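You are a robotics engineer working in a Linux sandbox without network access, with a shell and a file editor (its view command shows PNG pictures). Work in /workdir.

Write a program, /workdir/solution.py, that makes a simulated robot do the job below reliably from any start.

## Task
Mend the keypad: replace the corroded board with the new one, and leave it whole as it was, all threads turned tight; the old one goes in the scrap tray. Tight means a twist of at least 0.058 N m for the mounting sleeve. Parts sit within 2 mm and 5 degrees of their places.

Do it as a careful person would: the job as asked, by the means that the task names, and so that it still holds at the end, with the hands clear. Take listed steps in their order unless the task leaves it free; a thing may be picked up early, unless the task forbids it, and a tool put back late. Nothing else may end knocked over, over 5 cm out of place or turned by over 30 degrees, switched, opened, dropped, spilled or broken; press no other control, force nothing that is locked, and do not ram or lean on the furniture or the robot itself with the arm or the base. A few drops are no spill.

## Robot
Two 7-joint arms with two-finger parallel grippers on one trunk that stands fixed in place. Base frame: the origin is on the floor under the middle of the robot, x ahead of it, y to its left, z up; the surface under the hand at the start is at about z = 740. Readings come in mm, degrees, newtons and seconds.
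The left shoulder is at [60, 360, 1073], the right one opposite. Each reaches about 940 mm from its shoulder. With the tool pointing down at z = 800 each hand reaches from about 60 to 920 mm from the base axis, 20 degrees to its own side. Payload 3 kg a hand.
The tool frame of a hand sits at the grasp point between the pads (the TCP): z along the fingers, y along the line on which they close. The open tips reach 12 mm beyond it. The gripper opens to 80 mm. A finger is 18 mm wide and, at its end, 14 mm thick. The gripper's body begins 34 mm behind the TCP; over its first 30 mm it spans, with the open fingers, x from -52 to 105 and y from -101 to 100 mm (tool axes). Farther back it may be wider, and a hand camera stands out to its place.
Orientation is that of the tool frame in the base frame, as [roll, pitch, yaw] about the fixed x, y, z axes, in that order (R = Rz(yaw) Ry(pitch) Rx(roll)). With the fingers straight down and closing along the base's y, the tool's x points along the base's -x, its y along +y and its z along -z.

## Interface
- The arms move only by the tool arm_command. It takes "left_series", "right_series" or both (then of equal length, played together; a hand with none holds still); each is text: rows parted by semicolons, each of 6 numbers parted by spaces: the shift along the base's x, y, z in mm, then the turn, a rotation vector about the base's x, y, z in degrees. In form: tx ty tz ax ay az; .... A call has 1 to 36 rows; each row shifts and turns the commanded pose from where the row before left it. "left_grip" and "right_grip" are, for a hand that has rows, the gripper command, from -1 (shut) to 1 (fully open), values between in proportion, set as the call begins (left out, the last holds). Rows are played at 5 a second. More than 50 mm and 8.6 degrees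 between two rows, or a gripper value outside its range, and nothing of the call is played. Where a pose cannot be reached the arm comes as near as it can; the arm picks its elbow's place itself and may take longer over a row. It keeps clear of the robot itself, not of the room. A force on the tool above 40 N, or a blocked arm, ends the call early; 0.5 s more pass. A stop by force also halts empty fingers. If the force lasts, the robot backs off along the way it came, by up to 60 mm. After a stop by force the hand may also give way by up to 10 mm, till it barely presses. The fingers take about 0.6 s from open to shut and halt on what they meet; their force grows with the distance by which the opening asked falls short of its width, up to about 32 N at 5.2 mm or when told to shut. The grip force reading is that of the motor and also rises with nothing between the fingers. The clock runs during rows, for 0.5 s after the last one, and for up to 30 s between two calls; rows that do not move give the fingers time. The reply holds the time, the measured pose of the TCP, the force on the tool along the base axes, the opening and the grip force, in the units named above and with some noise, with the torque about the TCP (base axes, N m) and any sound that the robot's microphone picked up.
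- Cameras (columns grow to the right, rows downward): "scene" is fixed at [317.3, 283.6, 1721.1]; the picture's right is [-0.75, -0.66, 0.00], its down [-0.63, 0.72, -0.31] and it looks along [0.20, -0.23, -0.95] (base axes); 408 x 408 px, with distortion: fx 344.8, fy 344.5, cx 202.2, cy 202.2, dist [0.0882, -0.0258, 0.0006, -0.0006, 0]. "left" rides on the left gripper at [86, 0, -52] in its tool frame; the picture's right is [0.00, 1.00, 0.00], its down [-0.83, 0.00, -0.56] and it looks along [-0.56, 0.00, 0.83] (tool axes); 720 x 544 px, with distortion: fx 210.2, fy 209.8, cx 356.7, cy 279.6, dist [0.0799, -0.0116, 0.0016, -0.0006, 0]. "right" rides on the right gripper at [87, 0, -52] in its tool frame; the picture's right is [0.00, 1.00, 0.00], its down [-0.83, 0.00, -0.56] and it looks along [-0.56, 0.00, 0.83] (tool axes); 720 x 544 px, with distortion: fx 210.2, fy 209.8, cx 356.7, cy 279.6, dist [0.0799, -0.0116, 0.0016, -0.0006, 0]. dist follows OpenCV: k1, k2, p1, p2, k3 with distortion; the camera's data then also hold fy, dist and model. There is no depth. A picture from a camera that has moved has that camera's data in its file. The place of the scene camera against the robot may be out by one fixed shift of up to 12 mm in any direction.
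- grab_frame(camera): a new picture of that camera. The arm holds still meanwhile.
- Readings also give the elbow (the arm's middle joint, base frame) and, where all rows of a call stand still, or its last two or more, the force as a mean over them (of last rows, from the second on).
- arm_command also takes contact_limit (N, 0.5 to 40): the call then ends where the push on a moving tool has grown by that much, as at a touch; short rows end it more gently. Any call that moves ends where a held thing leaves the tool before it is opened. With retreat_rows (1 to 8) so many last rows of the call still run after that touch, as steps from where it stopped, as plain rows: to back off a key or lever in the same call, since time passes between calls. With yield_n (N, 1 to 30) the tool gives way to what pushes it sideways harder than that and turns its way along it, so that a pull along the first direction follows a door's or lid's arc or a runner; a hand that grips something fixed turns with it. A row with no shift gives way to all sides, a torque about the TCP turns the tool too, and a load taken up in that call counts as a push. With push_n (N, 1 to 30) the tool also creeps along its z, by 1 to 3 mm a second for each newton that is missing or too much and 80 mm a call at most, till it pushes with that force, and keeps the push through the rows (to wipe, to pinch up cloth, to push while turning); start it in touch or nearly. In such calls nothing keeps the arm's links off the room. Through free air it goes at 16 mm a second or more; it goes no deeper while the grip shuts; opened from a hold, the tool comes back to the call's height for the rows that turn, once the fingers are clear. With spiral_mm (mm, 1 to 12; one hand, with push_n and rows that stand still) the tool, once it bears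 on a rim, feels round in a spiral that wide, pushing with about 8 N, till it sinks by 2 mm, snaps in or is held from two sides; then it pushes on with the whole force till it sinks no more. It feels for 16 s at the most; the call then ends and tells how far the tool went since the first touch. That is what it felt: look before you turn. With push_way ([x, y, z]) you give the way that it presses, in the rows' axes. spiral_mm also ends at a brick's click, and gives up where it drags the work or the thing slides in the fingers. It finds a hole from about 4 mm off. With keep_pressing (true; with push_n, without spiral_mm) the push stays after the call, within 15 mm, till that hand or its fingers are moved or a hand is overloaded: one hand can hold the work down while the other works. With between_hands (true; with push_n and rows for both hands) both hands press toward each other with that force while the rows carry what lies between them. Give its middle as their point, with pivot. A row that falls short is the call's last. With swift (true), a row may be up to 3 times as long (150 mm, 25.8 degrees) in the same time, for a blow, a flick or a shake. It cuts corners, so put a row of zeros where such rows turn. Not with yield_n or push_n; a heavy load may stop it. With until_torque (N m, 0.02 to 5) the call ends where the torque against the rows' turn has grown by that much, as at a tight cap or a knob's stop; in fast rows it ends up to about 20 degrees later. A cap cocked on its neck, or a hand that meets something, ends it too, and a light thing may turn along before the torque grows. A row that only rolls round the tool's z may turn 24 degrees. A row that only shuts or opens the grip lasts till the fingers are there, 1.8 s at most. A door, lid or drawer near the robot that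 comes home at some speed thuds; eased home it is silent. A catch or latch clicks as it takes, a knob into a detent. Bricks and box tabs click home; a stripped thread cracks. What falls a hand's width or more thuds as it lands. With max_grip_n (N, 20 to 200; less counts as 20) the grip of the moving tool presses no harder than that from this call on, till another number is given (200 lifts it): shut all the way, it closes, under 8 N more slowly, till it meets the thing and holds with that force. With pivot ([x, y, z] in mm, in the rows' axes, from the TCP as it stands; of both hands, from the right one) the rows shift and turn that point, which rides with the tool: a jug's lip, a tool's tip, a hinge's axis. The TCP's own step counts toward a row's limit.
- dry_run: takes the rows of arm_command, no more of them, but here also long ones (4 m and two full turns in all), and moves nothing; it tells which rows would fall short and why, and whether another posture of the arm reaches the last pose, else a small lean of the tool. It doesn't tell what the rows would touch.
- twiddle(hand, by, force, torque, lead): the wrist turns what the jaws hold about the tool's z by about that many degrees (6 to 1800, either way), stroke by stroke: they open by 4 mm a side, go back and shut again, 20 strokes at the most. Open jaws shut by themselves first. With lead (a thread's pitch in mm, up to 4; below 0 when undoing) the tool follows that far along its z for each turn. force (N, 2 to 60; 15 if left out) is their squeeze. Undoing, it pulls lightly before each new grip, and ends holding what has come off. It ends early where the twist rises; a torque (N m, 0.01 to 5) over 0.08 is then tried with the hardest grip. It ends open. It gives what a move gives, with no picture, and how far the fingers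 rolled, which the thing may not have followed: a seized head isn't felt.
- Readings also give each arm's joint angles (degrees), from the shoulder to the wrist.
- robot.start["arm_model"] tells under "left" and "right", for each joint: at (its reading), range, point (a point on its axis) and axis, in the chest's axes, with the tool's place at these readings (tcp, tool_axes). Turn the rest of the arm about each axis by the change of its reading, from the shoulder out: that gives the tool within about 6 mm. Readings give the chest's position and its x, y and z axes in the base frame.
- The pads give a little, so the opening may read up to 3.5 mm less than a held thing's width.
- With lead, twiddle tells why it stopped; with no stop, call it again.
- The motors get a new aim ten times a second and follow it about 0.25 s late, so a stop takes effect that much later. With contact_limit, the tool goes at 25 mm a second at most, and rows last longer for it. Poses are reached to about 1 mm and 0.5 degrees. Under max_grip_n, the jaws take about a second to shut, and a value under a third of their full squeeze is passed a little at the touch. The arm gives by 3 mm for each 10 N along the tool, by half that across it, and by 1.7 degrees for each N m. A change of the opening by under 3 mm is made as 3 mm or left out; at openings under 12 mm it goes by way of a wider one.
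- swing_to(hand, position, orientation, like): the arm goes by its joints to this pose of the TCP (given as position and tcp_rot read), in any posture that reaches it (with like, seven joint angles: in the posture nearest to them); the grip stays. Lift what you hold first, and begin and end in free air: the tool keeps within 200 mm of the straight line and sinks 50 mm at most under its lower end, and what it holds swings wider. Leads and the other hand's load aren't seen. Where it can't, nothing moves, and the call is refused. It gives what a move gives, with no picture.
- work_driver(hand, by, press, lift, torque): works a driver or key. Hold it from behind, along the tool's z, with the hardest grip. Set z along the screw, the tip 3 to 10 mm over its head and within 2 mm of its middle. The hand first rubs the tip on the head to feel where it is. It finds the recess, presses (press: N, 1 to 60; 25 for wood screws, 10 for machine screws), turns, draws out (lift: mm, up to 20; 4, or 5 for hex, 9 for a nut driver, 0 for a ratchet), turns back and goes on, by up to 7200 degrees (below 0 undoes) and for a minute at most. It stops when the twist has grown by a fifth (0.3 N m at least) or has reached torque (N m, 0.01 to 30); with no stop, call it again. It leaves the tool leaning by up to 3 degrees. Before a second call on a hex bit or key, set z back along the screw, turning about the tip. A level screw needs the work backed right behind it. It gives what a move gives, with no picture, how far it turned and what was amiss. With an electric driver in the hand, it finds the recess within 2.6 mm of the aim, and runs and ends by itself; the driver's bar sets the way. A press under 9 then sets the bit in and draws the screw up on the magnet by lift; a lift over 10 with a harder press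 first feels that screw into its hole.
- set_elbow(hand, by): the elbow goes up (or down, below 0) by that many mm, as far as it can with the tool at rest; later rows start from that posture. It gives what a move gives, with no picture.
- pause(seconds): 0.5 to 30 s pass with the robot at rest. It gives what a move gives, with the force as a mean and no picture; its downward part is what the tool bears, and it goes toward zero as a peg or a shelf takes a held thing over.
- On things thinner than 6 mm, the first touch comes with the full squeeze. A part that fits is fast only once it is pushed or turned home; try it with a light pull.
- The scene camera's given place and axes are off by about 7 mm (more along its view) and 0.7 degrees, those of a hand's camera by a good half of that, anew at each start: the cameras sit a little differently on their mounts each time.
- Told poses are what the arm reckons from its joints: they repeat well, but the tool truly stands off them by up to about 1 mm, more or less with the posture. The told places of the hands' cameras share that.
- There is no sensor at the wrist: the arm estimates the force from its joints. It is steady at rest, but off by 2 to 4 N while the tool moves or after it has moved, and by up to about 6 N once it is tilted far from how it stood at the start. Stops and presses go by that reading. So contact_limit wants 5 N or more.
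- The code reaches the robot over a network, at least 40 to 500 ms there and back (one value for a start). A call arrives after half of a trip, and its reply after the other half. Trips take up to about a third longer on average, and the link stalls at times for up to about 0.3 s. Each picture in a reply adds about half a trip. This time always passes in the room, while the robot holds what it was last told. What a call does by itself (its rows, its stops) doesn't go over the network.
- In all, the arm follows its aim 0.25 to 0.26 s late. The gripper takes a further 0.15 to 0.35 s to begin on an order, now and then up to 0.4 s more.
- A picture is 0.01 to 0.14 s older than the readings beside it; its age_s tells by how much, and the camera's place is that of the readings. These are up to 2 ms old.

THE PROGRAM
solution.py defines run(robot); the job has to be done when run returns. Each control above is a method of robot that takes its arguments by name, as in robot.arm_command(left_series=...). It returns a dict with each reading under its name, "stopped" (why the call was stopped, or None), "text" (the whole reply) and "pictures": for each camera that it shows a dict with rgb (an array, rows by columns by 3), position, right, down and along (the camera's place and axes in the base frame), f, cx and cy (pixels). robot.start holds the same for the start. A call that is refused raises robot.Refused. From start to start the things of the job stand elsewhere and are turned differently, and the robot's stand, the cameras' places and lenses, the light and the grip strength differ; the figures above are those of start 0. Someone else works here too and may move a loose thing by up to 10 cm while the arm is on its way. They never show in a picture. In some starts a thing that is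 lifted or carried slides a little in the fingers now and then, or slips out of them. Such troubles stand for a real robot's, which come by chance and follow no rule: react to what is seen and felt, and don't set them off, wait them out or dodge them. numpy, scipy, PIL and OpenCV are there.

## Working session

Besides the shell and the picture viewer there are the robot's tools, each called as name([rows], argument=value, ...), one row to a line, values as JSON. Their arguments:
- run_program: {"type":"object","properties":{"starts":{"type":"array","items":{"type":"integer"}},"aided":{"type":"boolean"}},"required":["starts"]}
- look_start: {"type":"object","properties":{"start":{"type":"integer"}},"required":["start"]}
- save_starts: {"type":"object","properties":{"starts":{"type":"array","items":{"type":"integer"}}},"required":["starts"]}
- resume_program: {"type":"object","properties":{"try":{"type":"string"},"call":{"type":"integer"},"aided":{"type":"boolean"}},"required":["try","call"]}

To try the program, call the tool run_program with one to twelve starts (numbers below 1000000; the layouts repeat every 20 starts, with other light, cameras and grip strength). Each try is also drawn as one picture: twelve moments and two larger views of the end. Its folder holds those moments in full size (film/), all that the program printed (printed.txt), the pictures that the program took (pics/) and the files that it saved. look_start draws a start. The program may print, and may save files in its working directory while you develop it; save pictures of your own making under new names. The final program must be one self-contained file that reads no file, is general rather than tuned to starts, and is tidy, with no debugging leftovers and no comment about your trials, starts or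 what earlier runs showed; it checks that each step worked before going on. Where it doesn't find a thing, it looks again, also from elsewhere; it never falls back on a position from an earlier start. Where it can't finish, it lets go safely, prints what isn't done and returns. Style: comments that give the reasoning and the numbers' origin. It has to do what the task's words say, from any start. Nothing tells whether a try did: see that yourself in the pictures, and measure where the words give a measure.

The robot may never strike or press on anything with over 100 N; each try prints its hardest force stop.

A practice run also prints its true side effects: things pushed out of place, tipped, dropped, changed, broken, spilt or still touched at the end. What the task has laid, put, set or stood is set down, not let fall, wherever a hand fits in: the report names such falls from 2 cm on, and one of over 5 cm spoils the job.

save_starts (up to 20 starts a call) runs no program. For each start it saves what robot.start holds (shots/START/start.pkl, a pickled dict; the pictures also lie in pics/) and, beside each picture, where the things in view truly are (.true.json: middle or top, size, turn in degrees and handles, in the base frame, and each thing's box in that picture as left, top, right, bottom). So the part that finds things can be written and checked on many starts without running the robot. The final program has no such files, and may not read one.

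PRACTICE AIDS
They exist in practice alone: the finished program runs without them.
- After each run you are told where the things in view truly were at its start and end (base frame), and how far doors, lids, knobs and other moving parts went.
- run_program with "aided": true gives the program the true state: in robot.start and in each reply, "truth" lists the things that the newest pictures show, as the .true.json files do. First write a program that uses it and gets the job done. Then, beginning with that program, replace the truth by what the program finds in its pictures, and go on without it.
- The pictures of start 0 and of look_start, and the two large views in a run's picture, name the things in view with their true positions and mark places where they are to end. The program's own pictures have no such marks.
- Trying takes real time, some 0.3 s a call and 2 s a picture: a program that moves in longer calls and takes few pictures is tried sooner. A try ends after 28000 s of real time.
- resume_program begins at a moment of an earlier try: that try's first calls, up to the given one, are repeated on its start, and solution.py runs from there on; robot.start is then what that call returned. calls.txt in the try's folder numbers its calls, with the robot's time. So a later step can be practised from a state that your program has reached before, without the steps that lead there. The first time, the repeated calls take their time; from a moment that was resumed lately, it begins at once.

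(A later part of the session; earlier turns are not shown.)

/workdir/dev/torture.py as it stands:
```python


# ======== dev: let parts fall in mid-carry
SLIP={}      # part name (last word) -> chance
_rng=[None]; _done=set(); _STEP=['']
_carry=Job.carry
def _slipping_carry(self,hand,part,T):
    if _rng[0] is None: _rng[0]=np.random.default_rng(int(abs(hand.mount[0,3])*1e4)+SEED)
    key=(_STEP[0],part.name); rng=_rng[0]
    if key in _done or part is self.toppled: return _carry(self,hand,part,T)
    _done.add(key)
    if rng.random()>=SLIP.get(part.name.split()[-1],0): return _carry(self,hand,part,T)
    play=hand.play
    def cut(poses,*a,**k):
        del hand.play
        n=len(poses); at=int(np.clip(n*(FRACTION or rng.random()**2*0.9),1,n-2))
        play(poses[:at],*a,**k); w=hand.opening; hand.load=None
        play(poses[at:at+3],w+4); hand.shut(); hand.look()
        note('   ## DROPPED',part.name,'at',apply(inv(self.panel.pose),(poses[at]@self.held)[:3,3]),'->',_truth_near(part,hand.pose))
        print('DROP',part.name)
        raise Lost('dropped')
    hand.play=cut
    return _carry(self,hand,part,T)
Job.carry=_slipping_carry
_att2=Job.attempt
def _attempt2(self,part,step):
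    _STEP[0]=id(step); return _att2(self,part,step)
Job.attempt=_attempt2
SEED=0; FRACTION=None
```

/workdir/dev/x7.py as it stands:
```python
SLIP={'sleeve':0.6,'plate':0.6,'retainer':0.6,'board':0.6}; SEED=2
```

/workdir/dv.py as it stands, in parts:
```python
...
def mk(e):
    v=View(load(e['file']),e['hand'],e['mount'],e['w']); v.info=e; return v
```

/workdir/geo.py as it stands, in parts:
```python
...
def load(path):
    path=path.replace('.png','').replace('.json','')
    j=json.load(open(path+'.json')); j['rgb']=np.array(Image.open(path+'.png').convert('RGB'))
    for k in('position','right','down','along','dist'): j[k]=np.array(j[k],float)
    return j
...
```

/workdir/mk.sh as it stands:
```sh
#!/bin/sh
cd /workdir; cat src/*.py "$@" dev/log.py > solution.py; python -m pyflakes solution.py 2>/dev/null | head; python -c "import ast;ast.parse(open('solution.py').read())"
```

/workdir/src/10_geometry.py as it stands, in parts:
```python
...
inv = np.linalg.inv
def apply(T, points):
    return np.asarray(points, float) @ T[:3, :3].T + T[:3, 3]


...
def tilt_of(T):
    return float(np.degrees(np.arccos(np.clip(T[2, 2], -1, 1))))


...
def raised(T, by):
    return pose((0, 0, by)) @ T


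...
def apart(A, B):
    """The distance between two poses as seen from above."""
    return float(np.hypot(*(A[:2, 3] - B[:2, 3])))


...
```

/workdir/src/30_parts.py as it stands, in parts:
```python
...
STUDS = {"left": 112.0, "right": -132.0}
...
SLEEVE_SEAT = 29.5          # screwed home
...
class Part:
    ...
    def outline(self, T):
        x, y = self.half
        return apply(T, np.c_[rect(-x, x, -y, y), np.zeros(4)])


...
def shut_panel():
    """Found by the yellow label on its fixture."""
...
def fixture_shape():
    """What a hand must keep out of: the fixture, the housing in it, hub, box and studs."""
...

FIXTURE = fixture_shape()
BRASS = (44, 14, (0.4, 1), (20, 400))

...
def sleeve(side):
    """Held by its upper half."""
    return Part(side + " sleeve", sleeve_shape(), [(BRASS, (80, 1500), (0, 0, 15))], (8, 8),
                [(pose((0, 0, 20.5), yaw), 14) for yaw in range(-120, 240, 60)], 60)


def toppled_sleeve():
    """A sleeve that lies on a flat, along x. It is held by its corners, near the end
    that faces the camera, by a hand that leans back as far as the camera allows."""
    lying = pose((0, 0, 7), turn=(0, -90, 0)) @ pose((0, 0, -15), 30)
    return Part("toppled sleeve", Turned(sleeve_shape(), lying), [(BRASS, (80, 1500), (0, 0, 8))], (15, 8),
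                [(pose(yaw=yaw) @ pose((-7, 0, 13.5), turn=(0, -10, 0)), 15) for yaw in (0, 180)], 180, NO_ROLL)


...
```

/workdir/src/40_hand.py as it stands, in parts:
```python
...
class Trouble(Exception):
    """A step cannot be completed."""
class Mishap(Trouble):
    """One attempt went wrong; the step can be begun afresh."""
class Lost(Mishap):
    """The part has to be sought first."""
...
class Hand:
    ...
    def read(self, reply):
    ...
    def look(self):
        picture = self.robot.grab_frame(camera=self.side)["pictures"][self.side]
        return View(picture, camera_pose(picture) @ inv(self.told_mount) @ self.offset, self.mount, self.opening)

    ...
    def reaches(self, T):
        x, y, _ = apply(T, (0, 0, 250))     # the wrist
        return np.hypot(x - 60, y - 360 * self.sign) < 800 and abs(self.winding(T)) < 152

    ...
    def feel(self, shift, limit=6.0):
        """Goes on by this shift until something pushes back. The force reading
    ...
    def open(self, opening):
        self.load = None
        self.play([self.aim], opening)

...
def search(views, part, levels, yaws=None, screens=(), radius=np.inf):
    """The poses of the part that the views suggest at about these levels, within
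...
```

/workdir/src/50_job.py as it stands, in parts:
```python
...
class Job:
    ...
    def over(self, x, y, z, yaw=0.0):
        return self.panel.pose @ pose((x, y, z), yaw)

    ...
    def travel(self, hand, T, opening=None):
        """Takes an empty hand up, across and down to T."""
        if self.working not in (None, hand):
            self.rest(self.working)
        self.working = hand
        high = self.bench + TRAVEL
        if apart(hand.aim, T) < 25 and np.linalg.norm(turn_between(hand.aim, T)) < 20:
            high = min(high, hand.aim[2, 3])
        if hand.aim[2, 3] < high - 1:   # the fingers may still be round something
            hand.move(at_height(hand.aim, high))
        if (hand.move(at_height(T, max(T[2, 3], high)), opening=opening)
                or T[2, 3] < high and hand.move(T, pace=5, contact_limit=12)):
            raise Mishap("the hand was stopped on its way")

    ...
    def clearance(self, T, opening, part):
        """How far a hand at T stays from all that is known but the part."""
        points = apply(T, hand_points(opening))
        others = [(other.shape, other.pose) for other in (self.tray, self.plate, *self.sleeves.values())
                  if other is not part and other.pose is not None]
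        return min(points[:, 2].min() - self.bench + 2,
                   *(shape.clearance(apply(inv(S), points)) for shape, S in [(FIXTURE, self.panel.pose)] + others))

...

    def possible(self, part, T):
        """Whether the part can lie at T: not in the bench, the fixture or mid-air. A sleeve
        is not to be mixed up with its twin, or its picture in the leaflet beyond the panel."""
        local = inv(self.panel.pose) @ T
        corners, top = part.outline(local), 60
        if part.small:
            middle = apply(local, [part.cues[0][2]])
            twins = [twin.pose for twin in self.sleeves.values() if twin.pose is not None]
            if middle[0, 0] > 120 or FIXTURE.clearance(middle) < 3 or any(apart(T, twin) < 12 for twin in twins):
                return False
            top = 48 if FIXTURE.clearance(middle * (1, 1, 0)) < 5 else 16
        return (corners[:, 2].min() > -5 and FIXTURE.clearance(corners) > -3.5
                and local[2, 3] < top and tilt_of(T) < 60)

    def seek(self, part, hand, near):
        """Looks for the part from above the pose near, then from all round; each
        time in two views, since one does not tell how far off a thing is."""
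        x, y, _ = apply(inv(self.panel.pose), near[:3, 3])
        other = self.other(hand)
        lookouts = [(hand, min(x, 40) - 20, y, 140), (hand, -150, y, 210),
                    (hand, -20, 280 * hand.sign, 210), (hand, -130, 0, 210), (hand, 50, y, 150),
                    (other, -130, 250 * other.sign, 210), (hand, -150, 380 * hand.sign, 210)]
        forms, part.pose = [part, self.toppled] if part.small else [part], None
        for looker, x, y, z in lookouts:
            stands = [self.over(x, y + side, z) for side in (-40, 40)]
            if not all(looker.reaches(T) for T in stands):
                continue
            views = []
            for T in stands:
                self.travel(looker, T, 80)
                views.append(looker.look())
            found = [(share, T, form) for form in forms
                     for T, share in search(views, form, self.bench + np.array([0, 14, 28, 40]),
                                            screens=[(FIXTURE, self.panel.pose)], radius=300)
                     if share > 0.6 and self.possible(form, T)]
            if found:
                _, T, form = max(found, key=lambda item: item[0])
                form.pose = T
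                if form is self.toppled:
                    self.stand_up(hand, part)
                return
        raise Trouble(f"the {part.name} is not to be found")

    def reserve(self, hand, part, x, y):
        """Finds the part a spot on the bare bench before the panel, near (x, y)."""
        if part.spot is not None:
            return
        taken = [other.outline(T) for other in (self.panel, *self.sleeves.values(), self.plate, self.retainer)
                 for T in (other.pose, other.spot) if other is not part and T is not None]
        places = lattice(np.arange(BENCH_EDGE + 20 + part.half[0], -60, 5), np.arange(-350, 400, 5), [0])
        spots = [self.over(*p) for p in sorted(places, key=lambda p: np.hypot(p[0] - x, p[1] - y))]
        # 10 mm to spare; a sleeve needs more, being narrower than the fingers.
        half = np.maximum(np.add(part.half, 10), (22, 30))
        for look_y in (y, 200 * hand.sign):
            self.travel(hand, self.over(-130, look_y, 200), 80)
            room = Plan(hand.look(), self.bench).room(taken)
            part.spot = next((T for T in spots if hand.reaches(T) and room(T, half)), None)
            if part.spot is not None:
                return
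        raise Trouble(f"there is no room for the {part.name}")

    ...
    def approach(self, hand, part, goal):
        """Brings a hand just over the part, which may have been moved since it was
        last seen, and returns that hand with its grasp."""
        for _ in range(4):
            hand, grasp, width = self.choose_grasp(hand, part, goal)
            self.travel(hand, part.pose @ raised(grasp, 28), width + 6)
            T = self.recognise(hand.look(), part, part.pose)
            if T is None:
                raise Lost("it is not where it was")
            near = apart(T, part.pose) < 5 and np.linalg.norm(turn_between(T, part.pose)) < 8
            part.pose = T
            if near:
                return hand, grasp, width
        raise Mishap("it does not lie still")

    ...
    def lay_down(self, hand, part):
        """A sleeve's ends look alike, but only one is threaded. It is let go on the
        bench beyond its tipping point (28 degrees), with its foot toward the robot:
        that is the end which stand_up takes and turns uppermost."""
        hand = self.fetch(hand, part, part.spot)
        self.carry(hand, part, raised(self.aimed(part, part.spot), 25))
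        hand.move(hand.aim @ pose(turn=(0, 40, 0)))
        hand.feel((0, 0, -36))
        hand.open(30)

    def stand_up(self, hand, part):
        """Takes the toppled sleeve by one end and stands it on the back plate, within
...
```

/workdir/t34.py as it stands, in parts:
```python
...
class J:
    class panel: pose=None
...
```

```bash
cd /workdir; python - <<'E'
p='src/50_job.py'; s=open(p).read()
a=s.index('    def possible('); b=s.index('    def seek(')
s=s[:a]+'''    def possible(self, part, T):
        """Whether the part can lie at T: not in the bench, the fixture or mid-air. A sleeve
        is not to be mixed up with its twin, or its picture in the leaflet beyond the panel."""
        local = inv(self.panel.pose) @ T
        corners, lowest, highest = part.outline(local), -5, 60
        if part.small:      # it is handled only while the panel is shut
            x, y, _ = apply(local, part.cues[0][2])
            if x > 120 or any(twin.pose is not None and apart(T, twin.pose) < 12 for twin in self.sleeves.values()):
                return False
            lowest, highest = ground(x, y, -4) - 4, ground(x, y, 10) + 16
        return (lowest < local[2, 3] < highest and tilt_of(T) < 60
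                and corners[:, 2].min() > -5 and FIXTURE.clearance(corners) > -3.5)

'''+s[b:]
s=s.replace("return min(points[:, 2].min() - self.bench + 2,","return min(points[:, 2].min() - self.bench + 3.5,     # fingertips may graze the bench")
s=s.replace('''        hand.feel((0, 0, -36))
        hand.open(30)
''','''        hand.feel((0, 0, -36))
        hand.open(30)
        self.toppled.tried = None
''')
s=s.replace('''                raise Mishap("the hand was stopped on its way")''','''                raise Lost("the hand was stopped on its way")''')
open(p,'w').write(s)
p='src/30_parts.py'; s=open(p).read()
s=s.replace('''FIXTURE = fixture_shape()
''','''def ground(x, y, margin):
    """The height at (x, y) of the shut panel, its fixture or the bench, with outlines grown by the margin."""
    tops = [z for half_x, half_y, z in ((36, 150, SLEEVE_SEAT), (59, 180, 8))
            if abs(x) < half_x + margin and abs(y) < half_y + margin]
    return max(tops, default=0)


FIXTURE = fixture_shape()
''')
open(p,'w').write(s)
E
grep -n "stopped on its way" src/50_job.py
```

```text
61:            raise Mishap("the hand was stopped on its way")
81:            raise Mishap("it was stopped on its way")
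```

```bash
cd /workdir; python - <<'E'
p='src/50_job.py'; s=open(p).read()
s=s.replace('''            self.travel(hand, part.pose @ raised(grasp, 28), width + 6)
''','''            try:
                self.travel(hand, part.pose @ raised(grasp, 28), width + 6)
            except Mishap:
                part.tried = grasp
                raise Lost("the hand cannot get to where it was seen") from None
''')
open(p,'w').write(s)
E
cat > t40.py <<'E'
from dv import *
cases=pickle.load(open('scases.pkl','rb'))
job=Job.__new__(Job); job.panel=shut_panel(); job.sleeves={s:sleeve(s) for s in STUDS}; tp=toppled_sleeve()
for c in [c for c in cases if c['name'] in('left sleeve','right sleeve') and c['truth'] and int(c['run'][:3])>=24][int(sys.argv[1])::2]:
    job.panel.pose=P=c['P']; views=[mk(e) for e in c['e']]; t=time.time()
    r=sorted([(q,T,f) for f in (job.sleeves['left'],tp) for T,q in search(views,f,P[2,3]+np.array([0,14,28,40]),screens=[(FIXTURE,P)],radius=300) if q>0.6 and job.possible(f,T)],key=lambda i:-i[0])
    tr=[t for t in c['alltruth'] if 'centre' in t and 'sleeve' in t['name']]
    res=[];seen=[]
    for q,T,f in r:
        mid=apply(T,f.cues[0][2]); d=[np.linalg.norm(mid-t['centre']) for t in tr]; k=int(np.argmin(d))
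        key=k if d[k]<8 and (tr[k]['tilt']==90)==(f is tp) else tuple((mid/15).round())
        if key in seen: continue
        seen.append(key); res.append('%s%.2f'%('ok%d(%.0f) '%(k,d[k]) if key==k else 'FALSE%s%s '%(f.name[0],apply(inv(P),mid).round()),q))
    print(c['run'],c['k'],[(apply(inv(P),t['centre']).round().astype(int).tolist(),t['tilt']) for t in tr],res[:4],flush=True)
E
export OMP_NUM_THREADS=1 OPENBLAS_NUM_THREADS=1; python t40.py 0 > a0.txt & python t40.py 1 > a1.txt; wait; sort a0.txt a1.txt
```

```text
024_start0 12 [([-15, 66, 44], 0), ([-93, -69, 15], 180)] ['ok0(1) 0.81', 'ok1(2) 0.64']
024_start0 40 [([0, 113, 45], 0), ([-176, 87, 8], 90)] ['ok1(2) 0.92', 'ok0(1) 0.91', 'FALSEt[-55.  -1.   7.] 0.75', 'FALSEt[-62.  -5.  20.] 0.75']
024_start0 43 [([0, 113, 45], 0), ([-13, -60, 45], 0)] ['ok0(1) 0.99', 'ok1(2) 0.93', 'FALSEt[-60.  -4.  22.] 0.70', 'FALSEl[ -7. 104.  53.] 0.62']
024_start0 9 [([-179, 164, 7], 90), ([-93, -69, 15], 180)] ['ok1(4) 0.89', 'ok0(2) 0.89', 'FALSEt[-56.  21.   9.] 0.84', 'FALSEt[-66.  18.  18.] 0.62']
025_start1 107 [([-164, 130, 7], 90), ([-187, 90, 15], 0)] ['ok1(2) 0.96', 'ok0(2) 0.77', 'FALSEt[-65.  16.  25.] 0.67', 'FALSEt[-167.  129.   15.] 0.64']
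025_start1 110 [([-13, 71, 44], 0), ([-187, 90, 15], 0)] ['ok0(1) 0.99']
025_start1 17 [([1, 113, 44], 0), ([-30, -131, 36], 90)] ['ok0(5) 0.93', 'ok1(2) 0.92']
025_start1 20 [([1, 113, 44], 0), ([-13, -61, 44], 0)] ['ok1(1) 0.95', 'ok0(4) 0.95', 'FALSEt[ 19. 153.  20.] 0.63']
025_start1 31 [([-99, 122, 7], 90), ([-186, 92, 15], 0)] ['ok0(2) 0.93', 'ok1(1) 0.77']
025_start1 34 [([-14, 66, 44], 0), ([-186, 92, 15], 0)] ['ok0(1) 0.98']
025_start2 82 [([-178, 157, 14], 0), ([-188, 91, 14], 0)] ['ok0(1) 0.99', 'ok1(1) 0.97', 'FALSEt[-66.   8.  22.] 0.65', 'FALSEt[-24. 322.   8.] 0.64']
025_start3 108 [([-1, 112, 44], 0), ([-127, 19, 15], 0)] ['ok1(1) 0.94']
025_start3 20 [([0, 113, 43], 0), ([-9, -119, 43], 0)] ['ok0(5) 0.88', 'ok1(1) 0.85']
025_start3 31 [([-117, 143, 14], 0), ([-186, 91, 14], 0)] ['ok0(1) 0.97', 'ok1(0) 0.90', 'FALSEt[-64.  17.  24.] 0.70']
025_start4 23 [([-93, 107, 7], 90), ([-188, 91, 15], 0)] ['ok0(1) 0.94', 'FALSEt[-57.  12.  21.] 0.66', 'ok1(1) 0.65']
025_start4 26 [([-14, 66, 44], 180), ([-188, 91, 15], 0)] ['ok0(1) 0.99']
025_start4 96 [([-183, 157, 7], 90), ([-189, 91, 15], 0)] ['ok1(2) 1.00', 'ok0(1) 0.92', 'FALSEt[-55.  23.   7.] 0.76', 'FALSEt[-24. 324.   7.] 0.73']
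025_start4 99 [([-13, 66, 44], 0), ([-189, 91, 15], 0)] ['ok0(2) 0.83']
025_start5 23 [([-193, 165, 7], 90), ([-185, 90, 15], 0)] ['ok1(1) 0.99', 'ok0(2) 0.86', 'FALSEt[-55.  21.   9.] 0.77', 'FALSEt[-61.  24.  24.] 0.65']
025_start5 26 [([-186, 161, 7], 90), ([-185, 90, 15], 0)] ['ok1(1) 1.00', 'ok0(1) 0.95', 'FALSEt[-193.  163.   20.] 0.73', 'FALSEt[-77.  28.  22.] 0.65']
025_start5 29 [([-187, 160, 7], 90), ([-185, 90, 15], 0)] ['ok1(1) 1.00', 'ok0(1) 0.95', 'FALSEt[-59.  25.  18.] 0.76', 'FALSEt[-193.  163.   20.] 0.71']
025_start5 32 [([-185, 161, 7], 90), ([-185, 90, 15], 0)] ['ok1(2) 1.00', 'ok0(1) 0.95', 'FALSEt[-57.  22.   9.] 0.75', 'FALSEl[-191.   96.   24.] 0.63']
025_start5 35 [([-186, 161, 7], 90), ([-185, 90, 15], 0)] ['ok1(2) 0.99', 'ok0(1) 0.95', 'FALSEt[-178.   84.    7.] 0.62', 'FALSEt[-192.  164.   20.] 0.62']
025_start5 38 [([-187, 161, 7], 90), ([-185, 90, 15], 0)] ['ok1(2) 1.00', 'ok0(1) 0.95', 'FALSEt[-56.  22.   9.] 0.84', 'FALSEt[-64.  24.  22.] 0.80']
025_start5 41 [([-188, 161, 7], 90), ([-185, 90, 15], 0)] ['ok1(0) 0.99', 'ok0(1) 0.96', 'FALSEt[-56.  21.   9.] 0.90', 'FALSEt[-195.  164.   19.] 0.66']
027_start5 1 [([-193, 165, 7], 90), ([-185, 90, 15], 0)] ['ok1(1) 0.99', 'ok0(1) 0.87', 'FALSEt[-55.  21.   8.] 0.82', 'FALSEt[-58.  22.  18.] 0.75']
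027_start5 4 [([-5, 63, 44], 0), ([-185, 90, 15], 0)] ['ok0(2) 0.89', 'FALSEt[-50.   8.  20.] 0.66', 'FALSEt[-55.  -4.  24.] 0.60']
031_start10 17 [([1, 112, 44], 0), ([-100, -75, 7], 90)] ['ok1(2) 0.92', 'ok0(2) 0.89']
031_start10 20 [([1, 112, 44], 0), ([-7, -60, 44], 180)] ['ok1(1) 0.87', 'ok0(1) 0.85', 'FALSEl[-15. -64.  53.] 0.61']
031_start11 18 [([-1, 113, 43], 0), ([-126, -3, 6], 90)] ['ok1(3) 0.92', 'ok0(2) 0.89', 'FALSEt[ 59. 150.   9.] 0.73', 'FALSEt[ 11. 116.  35.] 0.72']
031_start11 21 [([-1, 113, 43], 0), ([-7, -61, 43], 0)] ['ok0(3) 0.88', 'ok1(1) 0.81']
031_start11 96 [([-1, 111, 44], 0), ([-83, -33, 15], 0)] ['ok0(2) 0.96']
031_start11 99 [([-1, 111, 44], 0), ([-83, -33, 15], 0)] ['ok1(2) 0.96', 'ok0(1) 0.96', 'FALSEl[-83. -23.  26.] 0.68', 'FALSEt[-83. -29.  20.] 0.64']
031_start12 105 [([-1, 110, 43], 0), ([-126, 17, 14], 0)] ['ok1(1) 1.00', 'ok0(1) 0.96', 'FALSEt[  5. 113.  39.] 0.73', 'FALSEt[-56.  -1.   7.] 0.69']
031_start12 23 [([-166, 154, 15], 0), ([-187, 89, 15], 0)] ['ok1(2) 1.00', 'ok0(1) 0.98', 'FALSEt[-64.  24.  22.] 0.81', 'FALSEt[-55.  22.   8.] 0.66']
031_start5 23 [([-20, 115, 44], 0), ([-187, 89, 15], 0)] ['ok0(2) 0.97', 'ok1(1) 0.84', 'FALSEl[-25. 117.  51.] 0.61']
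031_start5 94 [([-1, 112, 44], 0), ([-122, -23, 7], 90)] ['ok0(1) 0.99', 'ok1(1) 0.86', 'FALSEt[-125.  -22.   17.] 0.74', 'FALSEt[-58.   0.  23.] 0.71']
031_start5 97 [([-1, 112, 44], 0), ([-9, -60, 44], 0)] ['ok0(3) 0.88', 'ok1(1) 0.87', 'FALSEl[ -7. 108.  49.] 0.66', 'FALSEl[-17. -64.  54.] 0.61']
031_start6 109 [([0, 111, 44], 0), ([-176, 78, 15], 0)] ['ok1(1) 1.00', 'ok0(4) 0.89', 'FALSEt[ 15. 113.  34.] 0.72', 'FALSEt[ 50. 132.  22.] 0.71']
031_start6 17 [([-1, 112, 44], 0), ([-10, -121, 44], 0)] ['ok1(1) 0.96', 'ok0(2) 0.92']
031_start6 98 [([-175, 155, 15], 0), ([-186, 89, 15], 0)] ['ok1(1) 1.00', 'ok0(1) 1.00', 'FALSEt[-65.  16.  24.] 0.68', 'FALSEt[-42. 271.  24.] 0.62']
031_start7 100 [([0, 111, 44], 0), ([-111, -83, 7], 90)] ['ok0(2) 0.96', 'ok1(2) 0.93']
031_start7 103 [([0, 111, 44], 0), ([-8, -61, 44], 180)] ['ok0(1) 0.97', 'ok1(1) 0.81', 'FALSEt[ 21. 160.  15.] 0.76', 'FALSEt[-56. -10.  23.] 0.61']
031_start7 116 [([-1, 113, 44], 0), ([-181, 85, 7], 90)] ['ok0(2) 0.97', 'ok1(1) 0.95', 'FALSEt[ 11. 115.  35.] 0.63', 'FALSEl[ 60. 124.  15.] 0.61']
031_start7 119 [([-1, 113, 44], 0), ([-6, -61, 44], 0)] ['ok0(1) 0.90', 'ok1(1) 0.76', 'FALSEt[ 20. 159.  15.] 0.76', 'FALSEt[-15. -56.  47.] 0.62']
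031_start7 17 [([0, 112, 43], 0), ([-32, -95, 35], 90)] ['ok1(3) 0.90', 'ok0(2) 0.89', 'FALSEt[-59. -12.  25.] 0.62']
031_start7 20 [([0, 112, 43], 0), ([-7, -61, 43], 0)] ['ok0(2) 0.96', 'ok1(1) 0.87', 'FALSEl[ -5. 107.  50.] 0.67']
031_start7 31 [([-148, 151, 14], 0), ([-187, 90, 14], 0)] ['ok0(0) 0.99', 'ok1(1) 0.99', 'FALSEt[-64.   8.  22.] 0.70', 'FALSEl[-156.  154.   25.] 0.64']
031_start8 17 [([-1, 111, 44], 0), ([-9, -123, 44], 0)] ['ok1(2) 0.95', 'ok0(2) 0.93', 'FALSEt[-56.  -7.  23.] 0.69', 'FALSEl[ -15. -123.   52.] 0.61']
031_start9 101 [([-7, 65, 44], 180), ([-187, 90, 15], 0)] ['ok0(2) 0.97']
031_start9 107 [([0, 112, 44], 180), ([-186, 91, 15], 0)] ['ok0(1) 0.96']
031_start9 109 [([0, 112, 44], 180), ([-186, 91, 15], 0)] ['ok0(1) 1.00', 'ok1(1) 0.87', 'FALSEt[ -0. 262.   7.] 0.65', 'FALSEt[ -2. 111.  47.] 0.60']
031_start9 112 [([0, 112, 44], 180), ([-186, 91, 15], 0)] ['ok0(1) 0.98']
031_start9 114 [([0, 112, 44], 180), ([-186, 91, 15], 0)] ['ok0(1) 1.00', 'ok1(1) 0.90', 'FALSEt[ 10. 110.  35.] 0.65', 'FALSEt[ -3. 112.  48.] 0.62']
031_start9 117 [([0, 112, 44], 180), ([-186, 91, 15], 0)] ['ok0(1) 0.98']
031_start9 119 [([0, 112, 44], 180), ([-186, 91, 15], 0)] ['ok0(1) 1.00', 'ok1(0) 0.95', 'FALSEt[ -0. 262.   8.] 0.67', 'FALSEt[-22. 325.   4.] 0.60']
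031_start9 130 [([-180, 155, 7], 90), ([-186, 90, 15], 0)] ['ok1(1) 0.95', 'ok0(2) 0.90', 'FALSEt[-180.   85.    7.] 0.65', 'FALSEt[-62.  11.  10.] 0.64']
031_start9 133 [([-6, 67, 44], 0), ([-186, 90, 15], 0)] ['ok0(1) 0.84']
031_start9 145 [([1, 112, 44], 0), ([-110, -59, 7], 90)] ['ok0(2) 0.96', 'ok1(2) 0.94', 'FALSEt[-57.  -2.  20.] 0.65']
031_start9 148 [([1, 112, 44], 0), ([-7, -60, 44], 0)] ['ok0(2) 1.00', 'ok1(1) 0.91', 'FALSEt[-55. -12.  23.] 0.62']
031_start9 23 [([-157, 153, 7], 90), ([-187, 91, 15], 0)] ['ok1(1) 0.95', 'ok0(0) 0.89', 'FALSEt[-56.  22.   7.] 0.70', 'FALSEt[-62.  25.  19.] 0.65']
031_start9 26 [([-6, 65, 44], 180), ([-187, 91, 15], 0)] ['ok0(1) 0.97']
031_start9 88 [([-113, 139, 15], 180), ([-187, 89, 15], 0)] ['ok0(1) 0.99', 'ok1(1) 0.87', 'FALSEt[-56.  -9.   6.] 0.69']
031_start9 98 [([-180, 164, 7], 90), ([-187, 90, 15], 0)] ['ok0(0) 0.94', 'ok1(1) 0.94', 'FALSEt[-30. 316.   6.] 0.60']
```

```bash
cd /workdir; for n in "scrap tray" "new board"; do grep -h "## search $n" runs/0[123]*/log.txt | sed 's/|.*//; s/ T.*//' | grep -o "q[01]\.[0-9]*" | sort | uniq -c | tr '\n' ' '; echo; done
```

```text
      1 q0.63       1 q0.76       1 q0.80       3 q0.81       1 q0.82       1 q0.83       2 q0.89       1 q0.90       1 q0.92       1 q0.93       2 q0.94       5 q0.95       1 q0.97       2 q0.98       1 q0.99 
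      1 q0.81       1 q0.86       1 q0.87       1 q0.88       2 q0.90       2 q0.92       1 q0.95       2 q0.96       1 q0.97       3 q0.98       2 q0.99 
```

```bash
cd /workdir; python - <<'E'
p='src/50_job.py'; s=open(p).read()
a=s.index('        forms, part.pose = [part, self.toppled]'); b=s.index('    def reserve(')
s=s[:a]+'''        forms, part.pose, found = [part, self.toppled] if part.small else [part], None, []
        for looker, x, y, z in lookouts:
            stands = [self.over(x, y + side, z) for side in (-40, 40)]
            if not all(looker.reaches(T) for T in stands):
                continue
            views = []
            for T in stands:
                self.travel(looker, T, 80)
                views.append(looker.look())
            found += [(share, T, form) for form in forms
                      for T, share in search(views, form, self.bench + np.array([0, 14, 28, 40]),
                                             screens=[(FIXTURE, self.panel.pose)], radius=300)
                      if share > 0.6 and self.possible(form, T)]
            if any(share > 0.78 for share, _, _ in found):  # a weaker likeness may be chance
                break
        if not found:
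            raise Trouble(f"the {part.name} is not to be found")
        _, T, form = max(found, key=lambda item: item[0])
        form.pose = T
        if form is self.toppled:
            self.stand_up(hand, part)

'''+s[b:]
s=s.replace('''        """Whether the part can lie at T: not in the bench, the fixture or mid-air. A sleeve
        is not to be mixed up with its twin, or its picture in the leaflet beyond the panel."""''','''        """Whether the part can lie at T: not in the bench, the fixture or mid-air. A sleeve is not
        to be mixed up with its twin, the fixture's yellow label, or the leaflet beyond the panel."""''')
s=s.replace('''            if x > 120 or any(twin.pose is not None and apart(T, twin.pose) < 12 for twin in self.sleeves.values()):
                return False
            lowest, highest = ground(x, y, -4) - 4, ground(x, y, 10) + 16
''','''            twins = [twin.pose for twin in self.sleeves.values() if twin.pose is not None]
            if x > 120 or abs(x + 54) < 11 and abs(y) < 32 or any(apart(T, twin) < 12 for twin in twins):
                return False
            lowest, highest = ground(x, y, -4) - 4, ground(x, y, 6) + 12
''')
open(p,'w').write(s)
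E
echo "SLIP={'sleeve':0.5,'plate':0.6,'retainer':0.6,'board':0.6}; SEED=5" > dev/x7.py; ./mk.sh dev/trace.py dev/torture.py dev/x7.py; rm -rf old/src_032; cp -r src old/src_032
```

```text
(no output)
```

run_program(starts=[13,14,15,16,17,18,19,0], aided=true)

```text
start 13: the program ran to its end; ended at 1137 s after 470 calls; force stops 1, the hardest at 40 N; side effects: none; picture: runs/032_start13/film.png
truly, at the start (base frame, mm): new board middle [396.0, -85.0, 746.0], turned -5.0 degrees; panel back plate middle [545.0, 100.0, 776.0], turned -90.0 degrees; mounting sleeve middle [545.0, 212.0, 784.0], turned -90.0 degrees; mounting sleeve middle [545.0, -32.0, 784.0], turned -90.0 degrees; scrap tray top [535.0, 390.0, 743.0], turned -90.0 degrees; scrap tray middle [535.0, 390.0, 754.0], turned -90.0 degrees; spares rest middle [515.0, -165.0, 746.0], turned -90.0 degrees; returned keypad panel middle [545.0, 100.0, 766.0], turned -90.0 degrees; keypad leaflet middle [812.0, 118.0, 873.0], turned -84.0 degrees
truly, at the end (base frame, mm): panel back plate middle [545.0, 100.0, 776.0], turned -90.0 degrees; mounting sleeve middle [544.0, 212.0, 784.0], turned -107.0 degrees; mounting sleeve middle [545.0, -32.0, 784.0], turned -168.0 degrees; corroded board middle [534.0, 391.0, 750.0], turned -90.0 degrees; scrap tray top [535.0, 390.0, 743.0], turned -90.0 degrees; scrap tray middle [535.0, 390.0, 754.0], turned -90.0 degrees; spares rest middle [515.0, -165.0, 746.0], turned -90.0 degrees; returned keypad panel middle [545.0, 100.0, 766.0], turned -90.0 degrees
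DROP right sleeve
right sleeve: dropped
DROP back plate
back plate: dropped
DROP retainer
retainer: dropped
DROP corroded board
corroded board: dropped
new board: it slipped out of the fingers
DROP new board
new board: dropped
DROP retainer
retainer: dropped
The keypad is mended.

start 14: the program ran to its end; ended at 1087 s after 539 calls; force stops 0; side effects: none; picture: runs/032_start14/film.png
truly, at the start (base frame, mm): new board middle [799.0, -295.0, 746.0], turned -151.0 degrees; panel back plate middle [645.0, -50.0, 776.0], turned -90.0 degrees; mounting sleeve middle [645.0, 62.0, 784.0], turned -90.0 degrees; mounting sleeve middle [645.0, -182.0, 784.0], turned -90.0 degrees; scrap tray top [635.0, 240.0, 743.0], turned -90.0 degrees; scrap tray middle [635.0, 240.0, 754.0], turned -90.0 degrees; spares rest middle [615.0, -315.0, 746.0], turned -90.0 degrees; returned keypad panel middle [645.0, -50.0, 766.0], turned -90.0 degrees; keypad leaflet middle [858.0, 47.0, 873.0], turned -88.0 degrees
truly, at the end (base frame, mm): panel back plate middle [645.0, -50.0, 776.0], turned -90.0 degrees; mounting sleeve middle [645.0, 62.0, 784.0], turned -108.0 degrees; mounting sleeve middle [645.0, -182.0, 784.0], turned -48.0 degrees; corroded board middle [635.0, 241.0, 750.0], turned -90.0 degrees; scrap tray top [635.0, 240.0, 743.0], turned -90.0 degrees; scrap tray middle [635.0, 240.0, 754.0], turned -90.0 degrees; spares rest middle [615.0, -315.0, 746.0], turned -90.0 degrees; returned keypad panel middle [645.0, -50.0, 766.0], turned -90.0 degrees
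DROP right sleeve
right sleeve: dropped
right sleeve: it does not lie still
right sleeve: it does not lie still
DROP back plate
back plate: dropped
DROP corroded board
corroded board: dropped
DROP new board
new board: dropped
DROP back plate
back plate: dropped
DROP right sleeve
right sleeve: dropped
The keypad is mended.

start 15: the program ran to its end; ended at 1086 s after 457 calls; force stops 0; side effects: none; picture: runs/032_start15/film.png
truly, at the start (base frame, mm): new board middle [518.0, -146.0, 754.0], turned 23.0 degrees; panel back plate middle [545.0, 150.0, 776.0], turned -90.0 degrees; mounting sleeve middle [545.0, 262.0, 784.0], turned -90.0 degrees; mounting sleeve middle [545.0, 18.0, 784.0], turned -90.0 degrees; scrap tray top [535.0, 440.0, 743.0], turned -90.0 degrees; scrap tray middle [535.0, 440.0, 754.0], turned -90.0 degrees; spares rest middle [575.0, -145.0, 746.0], turned -79.0 degrees; keypad leaflet middle [753.0, 261.0, 873.0], turned -82.0 degrees; returned keypad panel middle [545.0, 150.0, 766.0], turned -90.0 degrees
truly, at the end (base frame, mm): panel back plate middle [545.0, 149.0, 776.0], turned -90.0 degrees; mounting sleeve middle [366.0, 305.0, 747.0], turned 88.0 degrees; mounting sleeve middle [360.0, 240.0, 755.0], turned 90.0 degrees; corroded board middle [535.0, 440.0, 750.0], turned -90.0 degrees; scrap tray top [535.0, 440.0, 743.0], turned -90.0 degrees; scrap tray middle [535.0, 440.0, 754.0], turned -90.0 degrees; spares rest middle [575.0, -145.0, 746.0], turned -79.0 degrees; returned keypad panel middle [544.0, 150.0, 766.0], turned -90.0 degrees; keypad leaflet middle [753.0, 261.0, 873.0], turned -82.0 degrees
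DROP left sleeve
left sleeve: dropped
left sleeve: the fingers met something
left sleeve: the fingers met something
left sleeve: the fingers met something
DROP back plate
back plate: dropped
DROP retainer
retainer: dropped
DROP back plate
back plate: dropped
DROP left sleeve
left sleeve: dropped
left sleeve: it spins without taking the thread, so it goes on by its other end
left sleeve: the hand cannot get to where it was seen
left sleeve: the hand was stopped on its way
left sleeve: the hand was stopped on its way
left sleeve: the hand was stopped on its way
left sleeve: the hand was stopped on its way
left sleeve: the hand was stopped on its way
Stopped: the left sleeve keeps going wrong. Not done: screw the left sleeve tight; screw the right sleeve tight

start 16: the program ran to its end; ended at 534 s after 234 calls; force stops 0; side effects: none; picture: runs/032_start16/film.png
truly, at the start (base frame, mm): new board middle [346.0, -298.0, 749.0], turned 131.0 degrees; panel back plate middle [495.0, 0.0, 776.0], turned -90.0 degrees; mounting sleeve middle [495.0, 112.0, 784.0], turned -90.0 degrees; mounting sleeve middle [495.0, -132.0, 784.0], turned -90.0 degrees; scrap tray top [485.0, 290.0, 743.0], turned -90.0 degrees; scrap tray middle [485.0, 290.0, 754.0], turned -90.0 degrees; keypad leaflet middle [696.0, -81.0, 873.0], turned -91.0 degrees; returned keypad panel middle [495.0, 0.0, 766.0], turned -90.0 degrees; spares rest middle [340.0, -199.0, 746.0], turned -66.0 degrees
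truly, at the end (base frame, mm): new board middle [346.0, -298.0, 749.0], turned 131.0 degrees; panel back plate middle [385.0, 74.0, 748.0], turned -90.0 degrees; board retainer middle [305.0, 2.0, 745.0], turned -90.0 degrees; mounting sleeve middle [307.0, 161.0, 755.0], turned -90.0 degrees; mounting sleeve middle [309.0, 91.0, 755.0], turned -151.0 degrees; corroded board middle [484.0, 291.0, 750.0], turned -89.0 degrees; scrap tray top [485.0, 290.0, 743.0], turned -90.0 degrees; scrap tray middle [485.0, 290.0, 754.0], turned -90.0 degrees; spares rest middle [340.0, -199.0, 746.0], turned -66.0 degrees; returned keypad panel middle [495.0, 0.0, 766.0], turned -90.0 degrees
DROP right sleeve
right sleeve: dropped
DROP back plate
back plate: dropped
DROP corroded board
corroded board: dropped
Stopped: there is no room for the new board. Not done: put in the new board; put back the retainer; put back the back plate; screw the left sleeve tight; screw the right sleeve tight

start 17: the program ran to its end; ended at 1090 s after 437 calls; force stops 0; side effects: none; picture: runs/032_start17/film.png
truly, at the start (base frame, mm): new board middle [494.0, -178.0, 746.0], turned 109.0 degrees; panel back plate middle [595.0, 150.0, 776.0], turned -90.0 degrees; mounting sleeve middle [595.0, 262.0, 784.0], turned -90.0 degrees; mounting sleeve middle [595.0, 18.0, 784.0], turned -90.0 degrees; scrap tray top [585.0, 440.0, 743.0], turned -90.0 degrees; spares rest middle [565.0, -115.0, 746.0], turned -90.0 degrees; scrap tray middle [585.0, 440.0, 754.0], turned -90.0 degrees; returned keypad panel middle [595.0, 150.0, 766.0], turned -90.0 degrees; keypad leaflet middle [791.0, 221.0, 873.0], turned -88.0 degrees
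truly, at the end (base frame, mm): panel back plate middle [595.0, 150.0, 776.0], turned -90.0 degrees; mounting sleeve middle [595.0, 262.0, 784.0], turned 70.0 degrees; mounting sleeve middle [594.0, 18.0, 784.0], turned 57.0 degrees; corroded board middle [585.0, 441.0, 750.0], turned -89.0 degrees; scrap tray top [585.0, 440.0, 743.0], turned -90.0 degrees; scrap tray middle [585.0, 440.0, 754.0], turned -90.0 degrees; spares rest middle [565.0, -115.0, 746.0], turned -90.0 degrees; returned keypad panel middle [595.0, 150.0, 766.0], turned -90.0 degrees
DROP back plate
back plate: dropped
DROP corroded board
corroded board: dropped
DROP back plate
back plate: dropped
DROP left sleeve
left sleeve: dropped
DROP right sleeve
right sleeve: dropped
The keypad is mended.

start 18: the program ran to its end; ended at 1340 s after 555 calls; force stops 0; side effects: none; picture: runs/032_start18/film.png
truly, at the start (base frame, mm): new board middle [385.0, -68.0, 746.0], turned 162.0 degrees; panel back plate middle [545.0, 0.0, 776.0], turned -90.0 degrees; mounting sleeve middle [545.0, 112.0, 784.0], turned -90.0 degrees; mounting sleeve middle [545.0, -132.0, 784.0], turned -90.0 degrees; scrap tray top [535.0, 290.0, 743.0], turned -90.0 degrees; scrap tray middle [535.0, 290.0, 754.0], turned -90.0 degrees; keypad leaflet middle [724.0, -34.0, 873.0], turned -95.0 degrees; spares rest middle [515.0, -265.0, 746.0], turned -90.0 degrees; returned keypad panel middle [545.0, 0.0, 766.0], turned -90.0 degrees
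truly, at the end (base frame, mm): panel back plate middle [545.0, 0.0, 776.0], turned -90.0 degrees; mounting sleeve middle [545.0, 112.0, 784.0], turned -2.0 degrees; mounting sleeve middle [545.0, -132.0, 784.0], turned 13.0 degrees; corroded board middle [535.0, 290.0, 750.0], turned -90.0 degrees; scrap tray top [535.0, 290.0, 743.0], turned -90.0 degrees; scrap tray middle [535.0, 290.0, 754.0], turned -90.0 degrees; spares rest middle [515.0, -265.0, 746.0], turned -90.0 degrees; returned keypad panel middle [545.0, 0.0, 766.0], turned -90.0 degrees
DROP right sleeve
right sleeve: dropped
right sleeve: the fingers met something
DROP left sleeve
left sleeve: dropped
DROP retainer
retainer: dropped
DROP new board
new board: dropped
DROP retainer
retainer: dropped
retainer: it is not where it was
DROP right sleeve
right sleeve: dropped
right sleeve: it spins without taking the thread, so it goes on by its other end
The keypad is mended.

start 19: the program ran to its end; ended at 1146 s after 587 calls; force stops 0; side effects: none; picture: runs/032_start19/film.png
truly, at the start (base frame, mm): new board middle [487.0, -293.0, 749.0], turned 68.0 degrees; panel back plate middle [645.0, 0.0, 776.0], turned -90.0 degrees; mounting sleeve middle [645.0, 112.0, 784.0], turned -90.0 degrees; mounting sleeve middle [645.0, -132.0, 784.0], turned -90.0 degrees; scrap tray top [635.0, 290.0, 743.0], turned -90.0 degrees; spares rest middle [546.0, -234.0, 746.0], turned -115.0 degrees; scrap tray middle [635.0, 290.0, 754.0], turned -90.0 degrees; returned keypad panel middle [645.0, 0.0, 766.0], turned -90.0 degrees
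truly, at the end (base frame, mm): panel back plate middle [646.0, 1.0, 776.0], turned -90.0 degrees; mounting sleeve middle [645.0, 113.0, 784.0], turned -110.0 degrees; mounting sleeve middle [623.0, -126.0, 776.0], turned 175.0 degrees; corroded board middle [634.0, 290.0, 750.0], turned -90.0 degrees; scrap tray top [635.0, 290.0, 743.0], turned -90.0 degrees; scrap tray middle [635.0, 290.0, 754.0], turned -90.0 degrees; spares rest middle [546.0, -234.0, 746.0], turned -115.0 degrees; returned keypad panel middle [645.0, 1.0, 766.0], turned -90.0 degrees
DROP right sleeve
right sleeve: dropped
DROP back plate
back plate: dropped
DROP retainer
retainer: dropped
DROP new board
new board: dropped
DROP retainer
retainer: dropped
DROP back plate
back plate: dropped
DROP left sleeve
left sleeve: dropped
DROP right sleeve
right sleeve: dropped
right sleeve: the fingers met something
right sleeve: the fingers met something
right sleeve: the fingers met something
right sleeve: the fingers met something
right sleeve: the fingers met something
right sleeve: the fingers met something
right sleeve: the fingers met something
Stopped: the right sleeve keeps going wrong. Not done: screw the right sleeve tight

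start 0: the program ran to its end; ended at 1221 s after 527 calls; force stops 1, the hardest at 40 N; side effects: none; picture: runs/032_start0/film.png
truly, at the start (base frame, mm): new board middle [510.0, -223.0, 753.0], turned -160.0 degrees; panel back plate middle [645.0, 100.0, 776.0], turned -90.0 degrees; mounting sleeve middle [645.0, 212.0, 784.0], turned -90.0 degrees; mounting sleeve middle [645.0, -32.0, 784.0], turned -90.0 degrees; scrap tray top [635.0, 390.0, 743.0], turned -90.0 degrees; spares rest middle [530.0, -155.0, 746.0], turned -60.0 degrees; keypad leaflet middle [857.0, 2.0, 873.0], turned -93.0 degrees; scrap tray middle [635.0, 390.0, 754.0], turned -90.0 degrees; returned keypad panel middle [645.0, 100.0, 766.0], turned -90.0 degrees
truly, at the end (base frame, mm): panel back plate middle [645.0, 100.0, 776.0], turned -90.0 degrees; mounting sleeve middle [645.0, 212.0, 784.0], turned -108.0 degrees; mounting sleeve middle [645.0, -32.0, 784.0], turned 132.0 degrees; corroded board middle [635.0, 390.0, 750.0], turned -90.0 degrees; scrap tray top [635.0, 390.0, 743.0], turned -90.0 degrees; spares rest middle [530.0, -156.0, 746.0], turned -60.0 degrees; scrap tray middle [635.0, 390.0, 754.0], turned -90.0 degrees; returned keypad panel middle [645.0, 100.0, 766.0], turned -90.0 degrees
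DROP right sleeve
right sleeve: dropped
DROP left sleeve
left sleeve: dropped
DROP back plate
back plate: dropped
DROP retainer
retainer: dropped
DROP new board
new board: dropped
DROP retainer
retainer: dropped
DROP back plate
back plate: dropped
right sleeve: it slipped out of the fingers
DROP right sleeve
right sleeve: dropped
The keypad is mended.
```

```bash
cd /workdir; tail -25 runs/032_start16/log.txt | cut -c1-200; grep -n "lay_down" runs/032_start15/log.txt | tail -1; sed -n '/open<lay_down/,$p' runs/032_start15/log.txt | cut -c1-330 | head -40
```

```text
227 t523 move<travel<rest<travel l r2  [485.2, 290.8, 827.1] y0.3 w 28.1 g 0.1 F [0.5, 0.5, -3.2] J [60, -45, -13] 
228 t526 move<travel<rest<travel l r6  [363.6, 400.1, 888.6] y0.0 w 28.1 g 0.1 F [-0.7, -1.1, -0.8] J [35, -54, 21] 
229 t528 move<travel<reserve<g r r9 {'right_grip': 1.0} [363.4, -100.1, 939.7] y-0.3 w 79.8 g 0.1 F [0.2, -1.1, 0.2] J [-20, 64, 16] 
230 look 61 reserve<g<fit_new_board<go r
231 t530 move<travel<reserve<g r r3 {'right_grip': 1.0} [362.7, -200.6, 940.2] y-0.2 w 79.8 g 0.1 F [0.7, 1.9, -0.8] J [-17, 51, 1] 
232 look 62 reserve<g<fit_new_board<go r
Traceback (most recent call last):
  File "solution.py", line 1458, in _attempt
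    try: return _att(self,part,step)
                ~~~~^^^^^^^^^^^^^^^^
  File "solution.py", line 1377, in attempt
    return step()
  File "solution.py", line 1449, in go
    return step()
  File "solution.py", line 1341, in fit_new_board
    self.reserve(self.right, self.new, -190, -100)
    ~~~~~~~~~~~~^^^^^^^^^^^^^^^^^^^^^^^^^^^^^^^^^^
  File "solution.py", line 1413, in g
    r=f(self,*a,**k); note('   ##',name,fmt(self,r,*a,**k)); return r
  File "solution.py", line 1012, in reserve
    raise Trouble(f"there is no room for the {part.name}")
<run_path>.Trouble: there is no room for the new board

233 t532 move<let_go<put_aside r r2  [362.6, -200.4, 968.2] y-0.3 w 79.8 g 0.3 F [0.6, 0.8, -1.2] J [-16, 47, 2] 
234 t534 move<travel<rest r r7  [364.2, -400.4, 889.8] y-0.2 w 79.8 g 0.1 F [0.6, 1.2, -1.1] J [-35, 35, -26] 
550:438 t1051 open<lay_down<screw<go l r1 {'left_grip': -0.25} [359.8, 309.4, 761.2] y0.2 w 29.9 g 0.0 F [-2.1, -0.5, 1.1] J [38, -27, -9] 
438 t1051 open<lay_down<screw<go l r1 {'left_grip': -0.25} [359.8, 309.4, 761.2] y0.2 w 29.9 g 0.0 F [-2.1, -0.5, 1.1] J [38, -27, -9] 
439 t1052 move<let_go<put_aside<attempt l r2  [359.5, 310.0, 789.3] y0.2 w 29.9 g 0.0 F [-1.7, -0.4, -0.2] J [39, -29, -7] 
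440 t1053 move<travel<seek<attempt l r2  [359.0, 309.8, 828.3] y0.2 w 29.9 g 0.1 F [-2.0, -0.3, -0.6] J [40, -32, -3] 
441 t1055 move<travel<seek<attempt l r6 {'left_grip': 1.0} [340.2, 269.7, 879.9] y0.4 w 79.9 g 0.1 F [-0.5, -0.4, -0.4] J [48, -41, 40] 
442 look 104 seek<attempt<_attempt<_attempt2 l
443 t1057 move<travel<seek<attempt l r3 {'left_grip': 1.0} [338.5, 350.8, 879.6] y0.3 w 79.9 g 0.1 F [-0.7, -2.2, -0.1] J [46, -62, 37] 
444 look 105 seek<attempt<_attempt<_attempt2 l
   ## search left sleeve 20 in 3s [359.58 240.71 740.01] y0.87 t[ 0.8 -0. ] q1.00 | [353.53 246.81 751.53] y9.91 t[-3.6  4.1] q0.61 | [512.2  457.29 741.39] y32.12 t[-2.9 -0.2] q0.52 T ([360.0, 240.0, 755.0], 180.0, 0)
   ## search toppled sleeve 60 in 8s [365.31 305.45 740.44] y178.39 t[-0.9  0.1] q0.95 | [493.45 147.02 737.49] y88.92 t[0.  3.1] q0.75 | [528.26 468.09 742.06] y174.91 t[ 2.  -0.2] q0.75 T ([366.0, 305.0, 747.0], 178.0, 90)
445 t1070 move<travel<approach<stand_up l r3 {'left_grip': -0.47} [340.9, 346.9, 875.5] y0.2 w 21.1 g 0.1 F [-2.0, -0.5, 0.8] J [48, -63, 40] ["left hand out of reach, approached as far as the arm can: row 1 (row 1: the arm would meet the robot's body; s"]
446 t1071 move<let_go<put_aside<attempt l r2  [340.6, 346.7, 904.0] y0.3 w 21.1 g 0.1 F [-2.2, -1.2, -1.5] J [45, -58, 38] 
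447 t1072 move<travel<seek<attempt l r2 {'left_grip': 1.0} [335.8, 336.7, 897.3] y0.3 w 79.9 g 0.1 F [-1.9, -0.8, -0.5] J [50, -63, 44] ["left hand out of reach, approached as far as the arm can: row 1 (row 1: the arm would meet the robot's body; s"]
448 t1074 move<let_go<put_aside<attempt l r2  [335.7, 336.5, 926.4] y0.3 w 79.9 g 0.0 F [-1.8, -2.4, -1.7] J [48, -57, 42] 
449 t1075 move<travel<seek<attempt l r2 {'left_grip': 1.0} [329.3, 323.2, 910.5] y0.2 w 79.9 g 0.0 F [-1.0, -0.6, 0.3] J [54, -63, 47] ["left hand out of reach, approached as far as the arm can: row 1 (row 1: the arm would meet the robot's body; s"]
450 t1076 move<let_go<put_aside<attempt l r2  [329.1, 323.5, 938.6] y0.2 w 79.9 g 0.2 F [-2.3, -1.0, -1.1] J [52, -57, 46] 
451 t1077 move<travel<seek<attempt l r3 {'left_grip': 1.0} [322.3, 310.7, 920.1] y0.2 w 79.9 g 0.1 F [-1.5, -0.5, -0.2] J [57, -63, 51] ["left hand out of reach, approached as far as the arm can: row 2 (row 2: the arm would meet the robot's body; s"]
452 t1078 move<let_go<put_aside<attempt l r2  [322.2, 310.5, 948.6] y0.1 w 79.9 g 0.1 F [-1.1, -1.4, -1.0] J [56, -57, 50] 
453 t1079 move<travel<seek<attempt l r3 {'left_grip': 1.0} [316.7, 299.0, 927.5] y0.2 w 79.9 g 0.1 F [-0.9, -0.7, 0.8] J [61, -63, 55] ["left hand out of reach, approached as far as the arm can: row 2 (row 2: the arm would meet the robot's body; s"]
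454 t1081 move<let_go<put_aside<attempt l r2  [316.6, 298.7, 955.8] y0.1 w 79.9 g 0.1 F [-2.2, -0.8, -1.4] J [60, -57, 53] 
455 t1082 move<travel<seek<attempt l r3 {'left_grip': 1.0} [310.0, 285.8, 932.1] y0.1 w 79.9 g 0.0 F [-1.7, 0.2, 0.3] J [64, -63, 58] ["left hand out of reach, approached as far as the arm can: row 2 (row 2: the arm would meet the robot's body; s"]
Traceback (most recent call last):
  File "solution.py", line 1458, in _attempt
    try: return _att(self,part,step)
                ~~~~^^^^^^^^^^^^^^^^
  File "solution.py", line 1382, in attempt
    raise Trouble(f"the {part.name} keeps going wrong")
<run_path>.Trouble: the left sleeve keeps going wrong

456 t1083 move<let_go<put_aside l r2  [309.8, 285.4, 960.5] y0.1 w 79.9 g 0.1 F [-1.2, -0.3, -0.8] J [64, -57, 57] 
457 t1085 move<travel<rest l r9  [414.6, 548.4, 889.1] y0.0 w 79.9 g 0.0 F [-2.1, -2.5, 0.0] J [55, -88, 22] 
```

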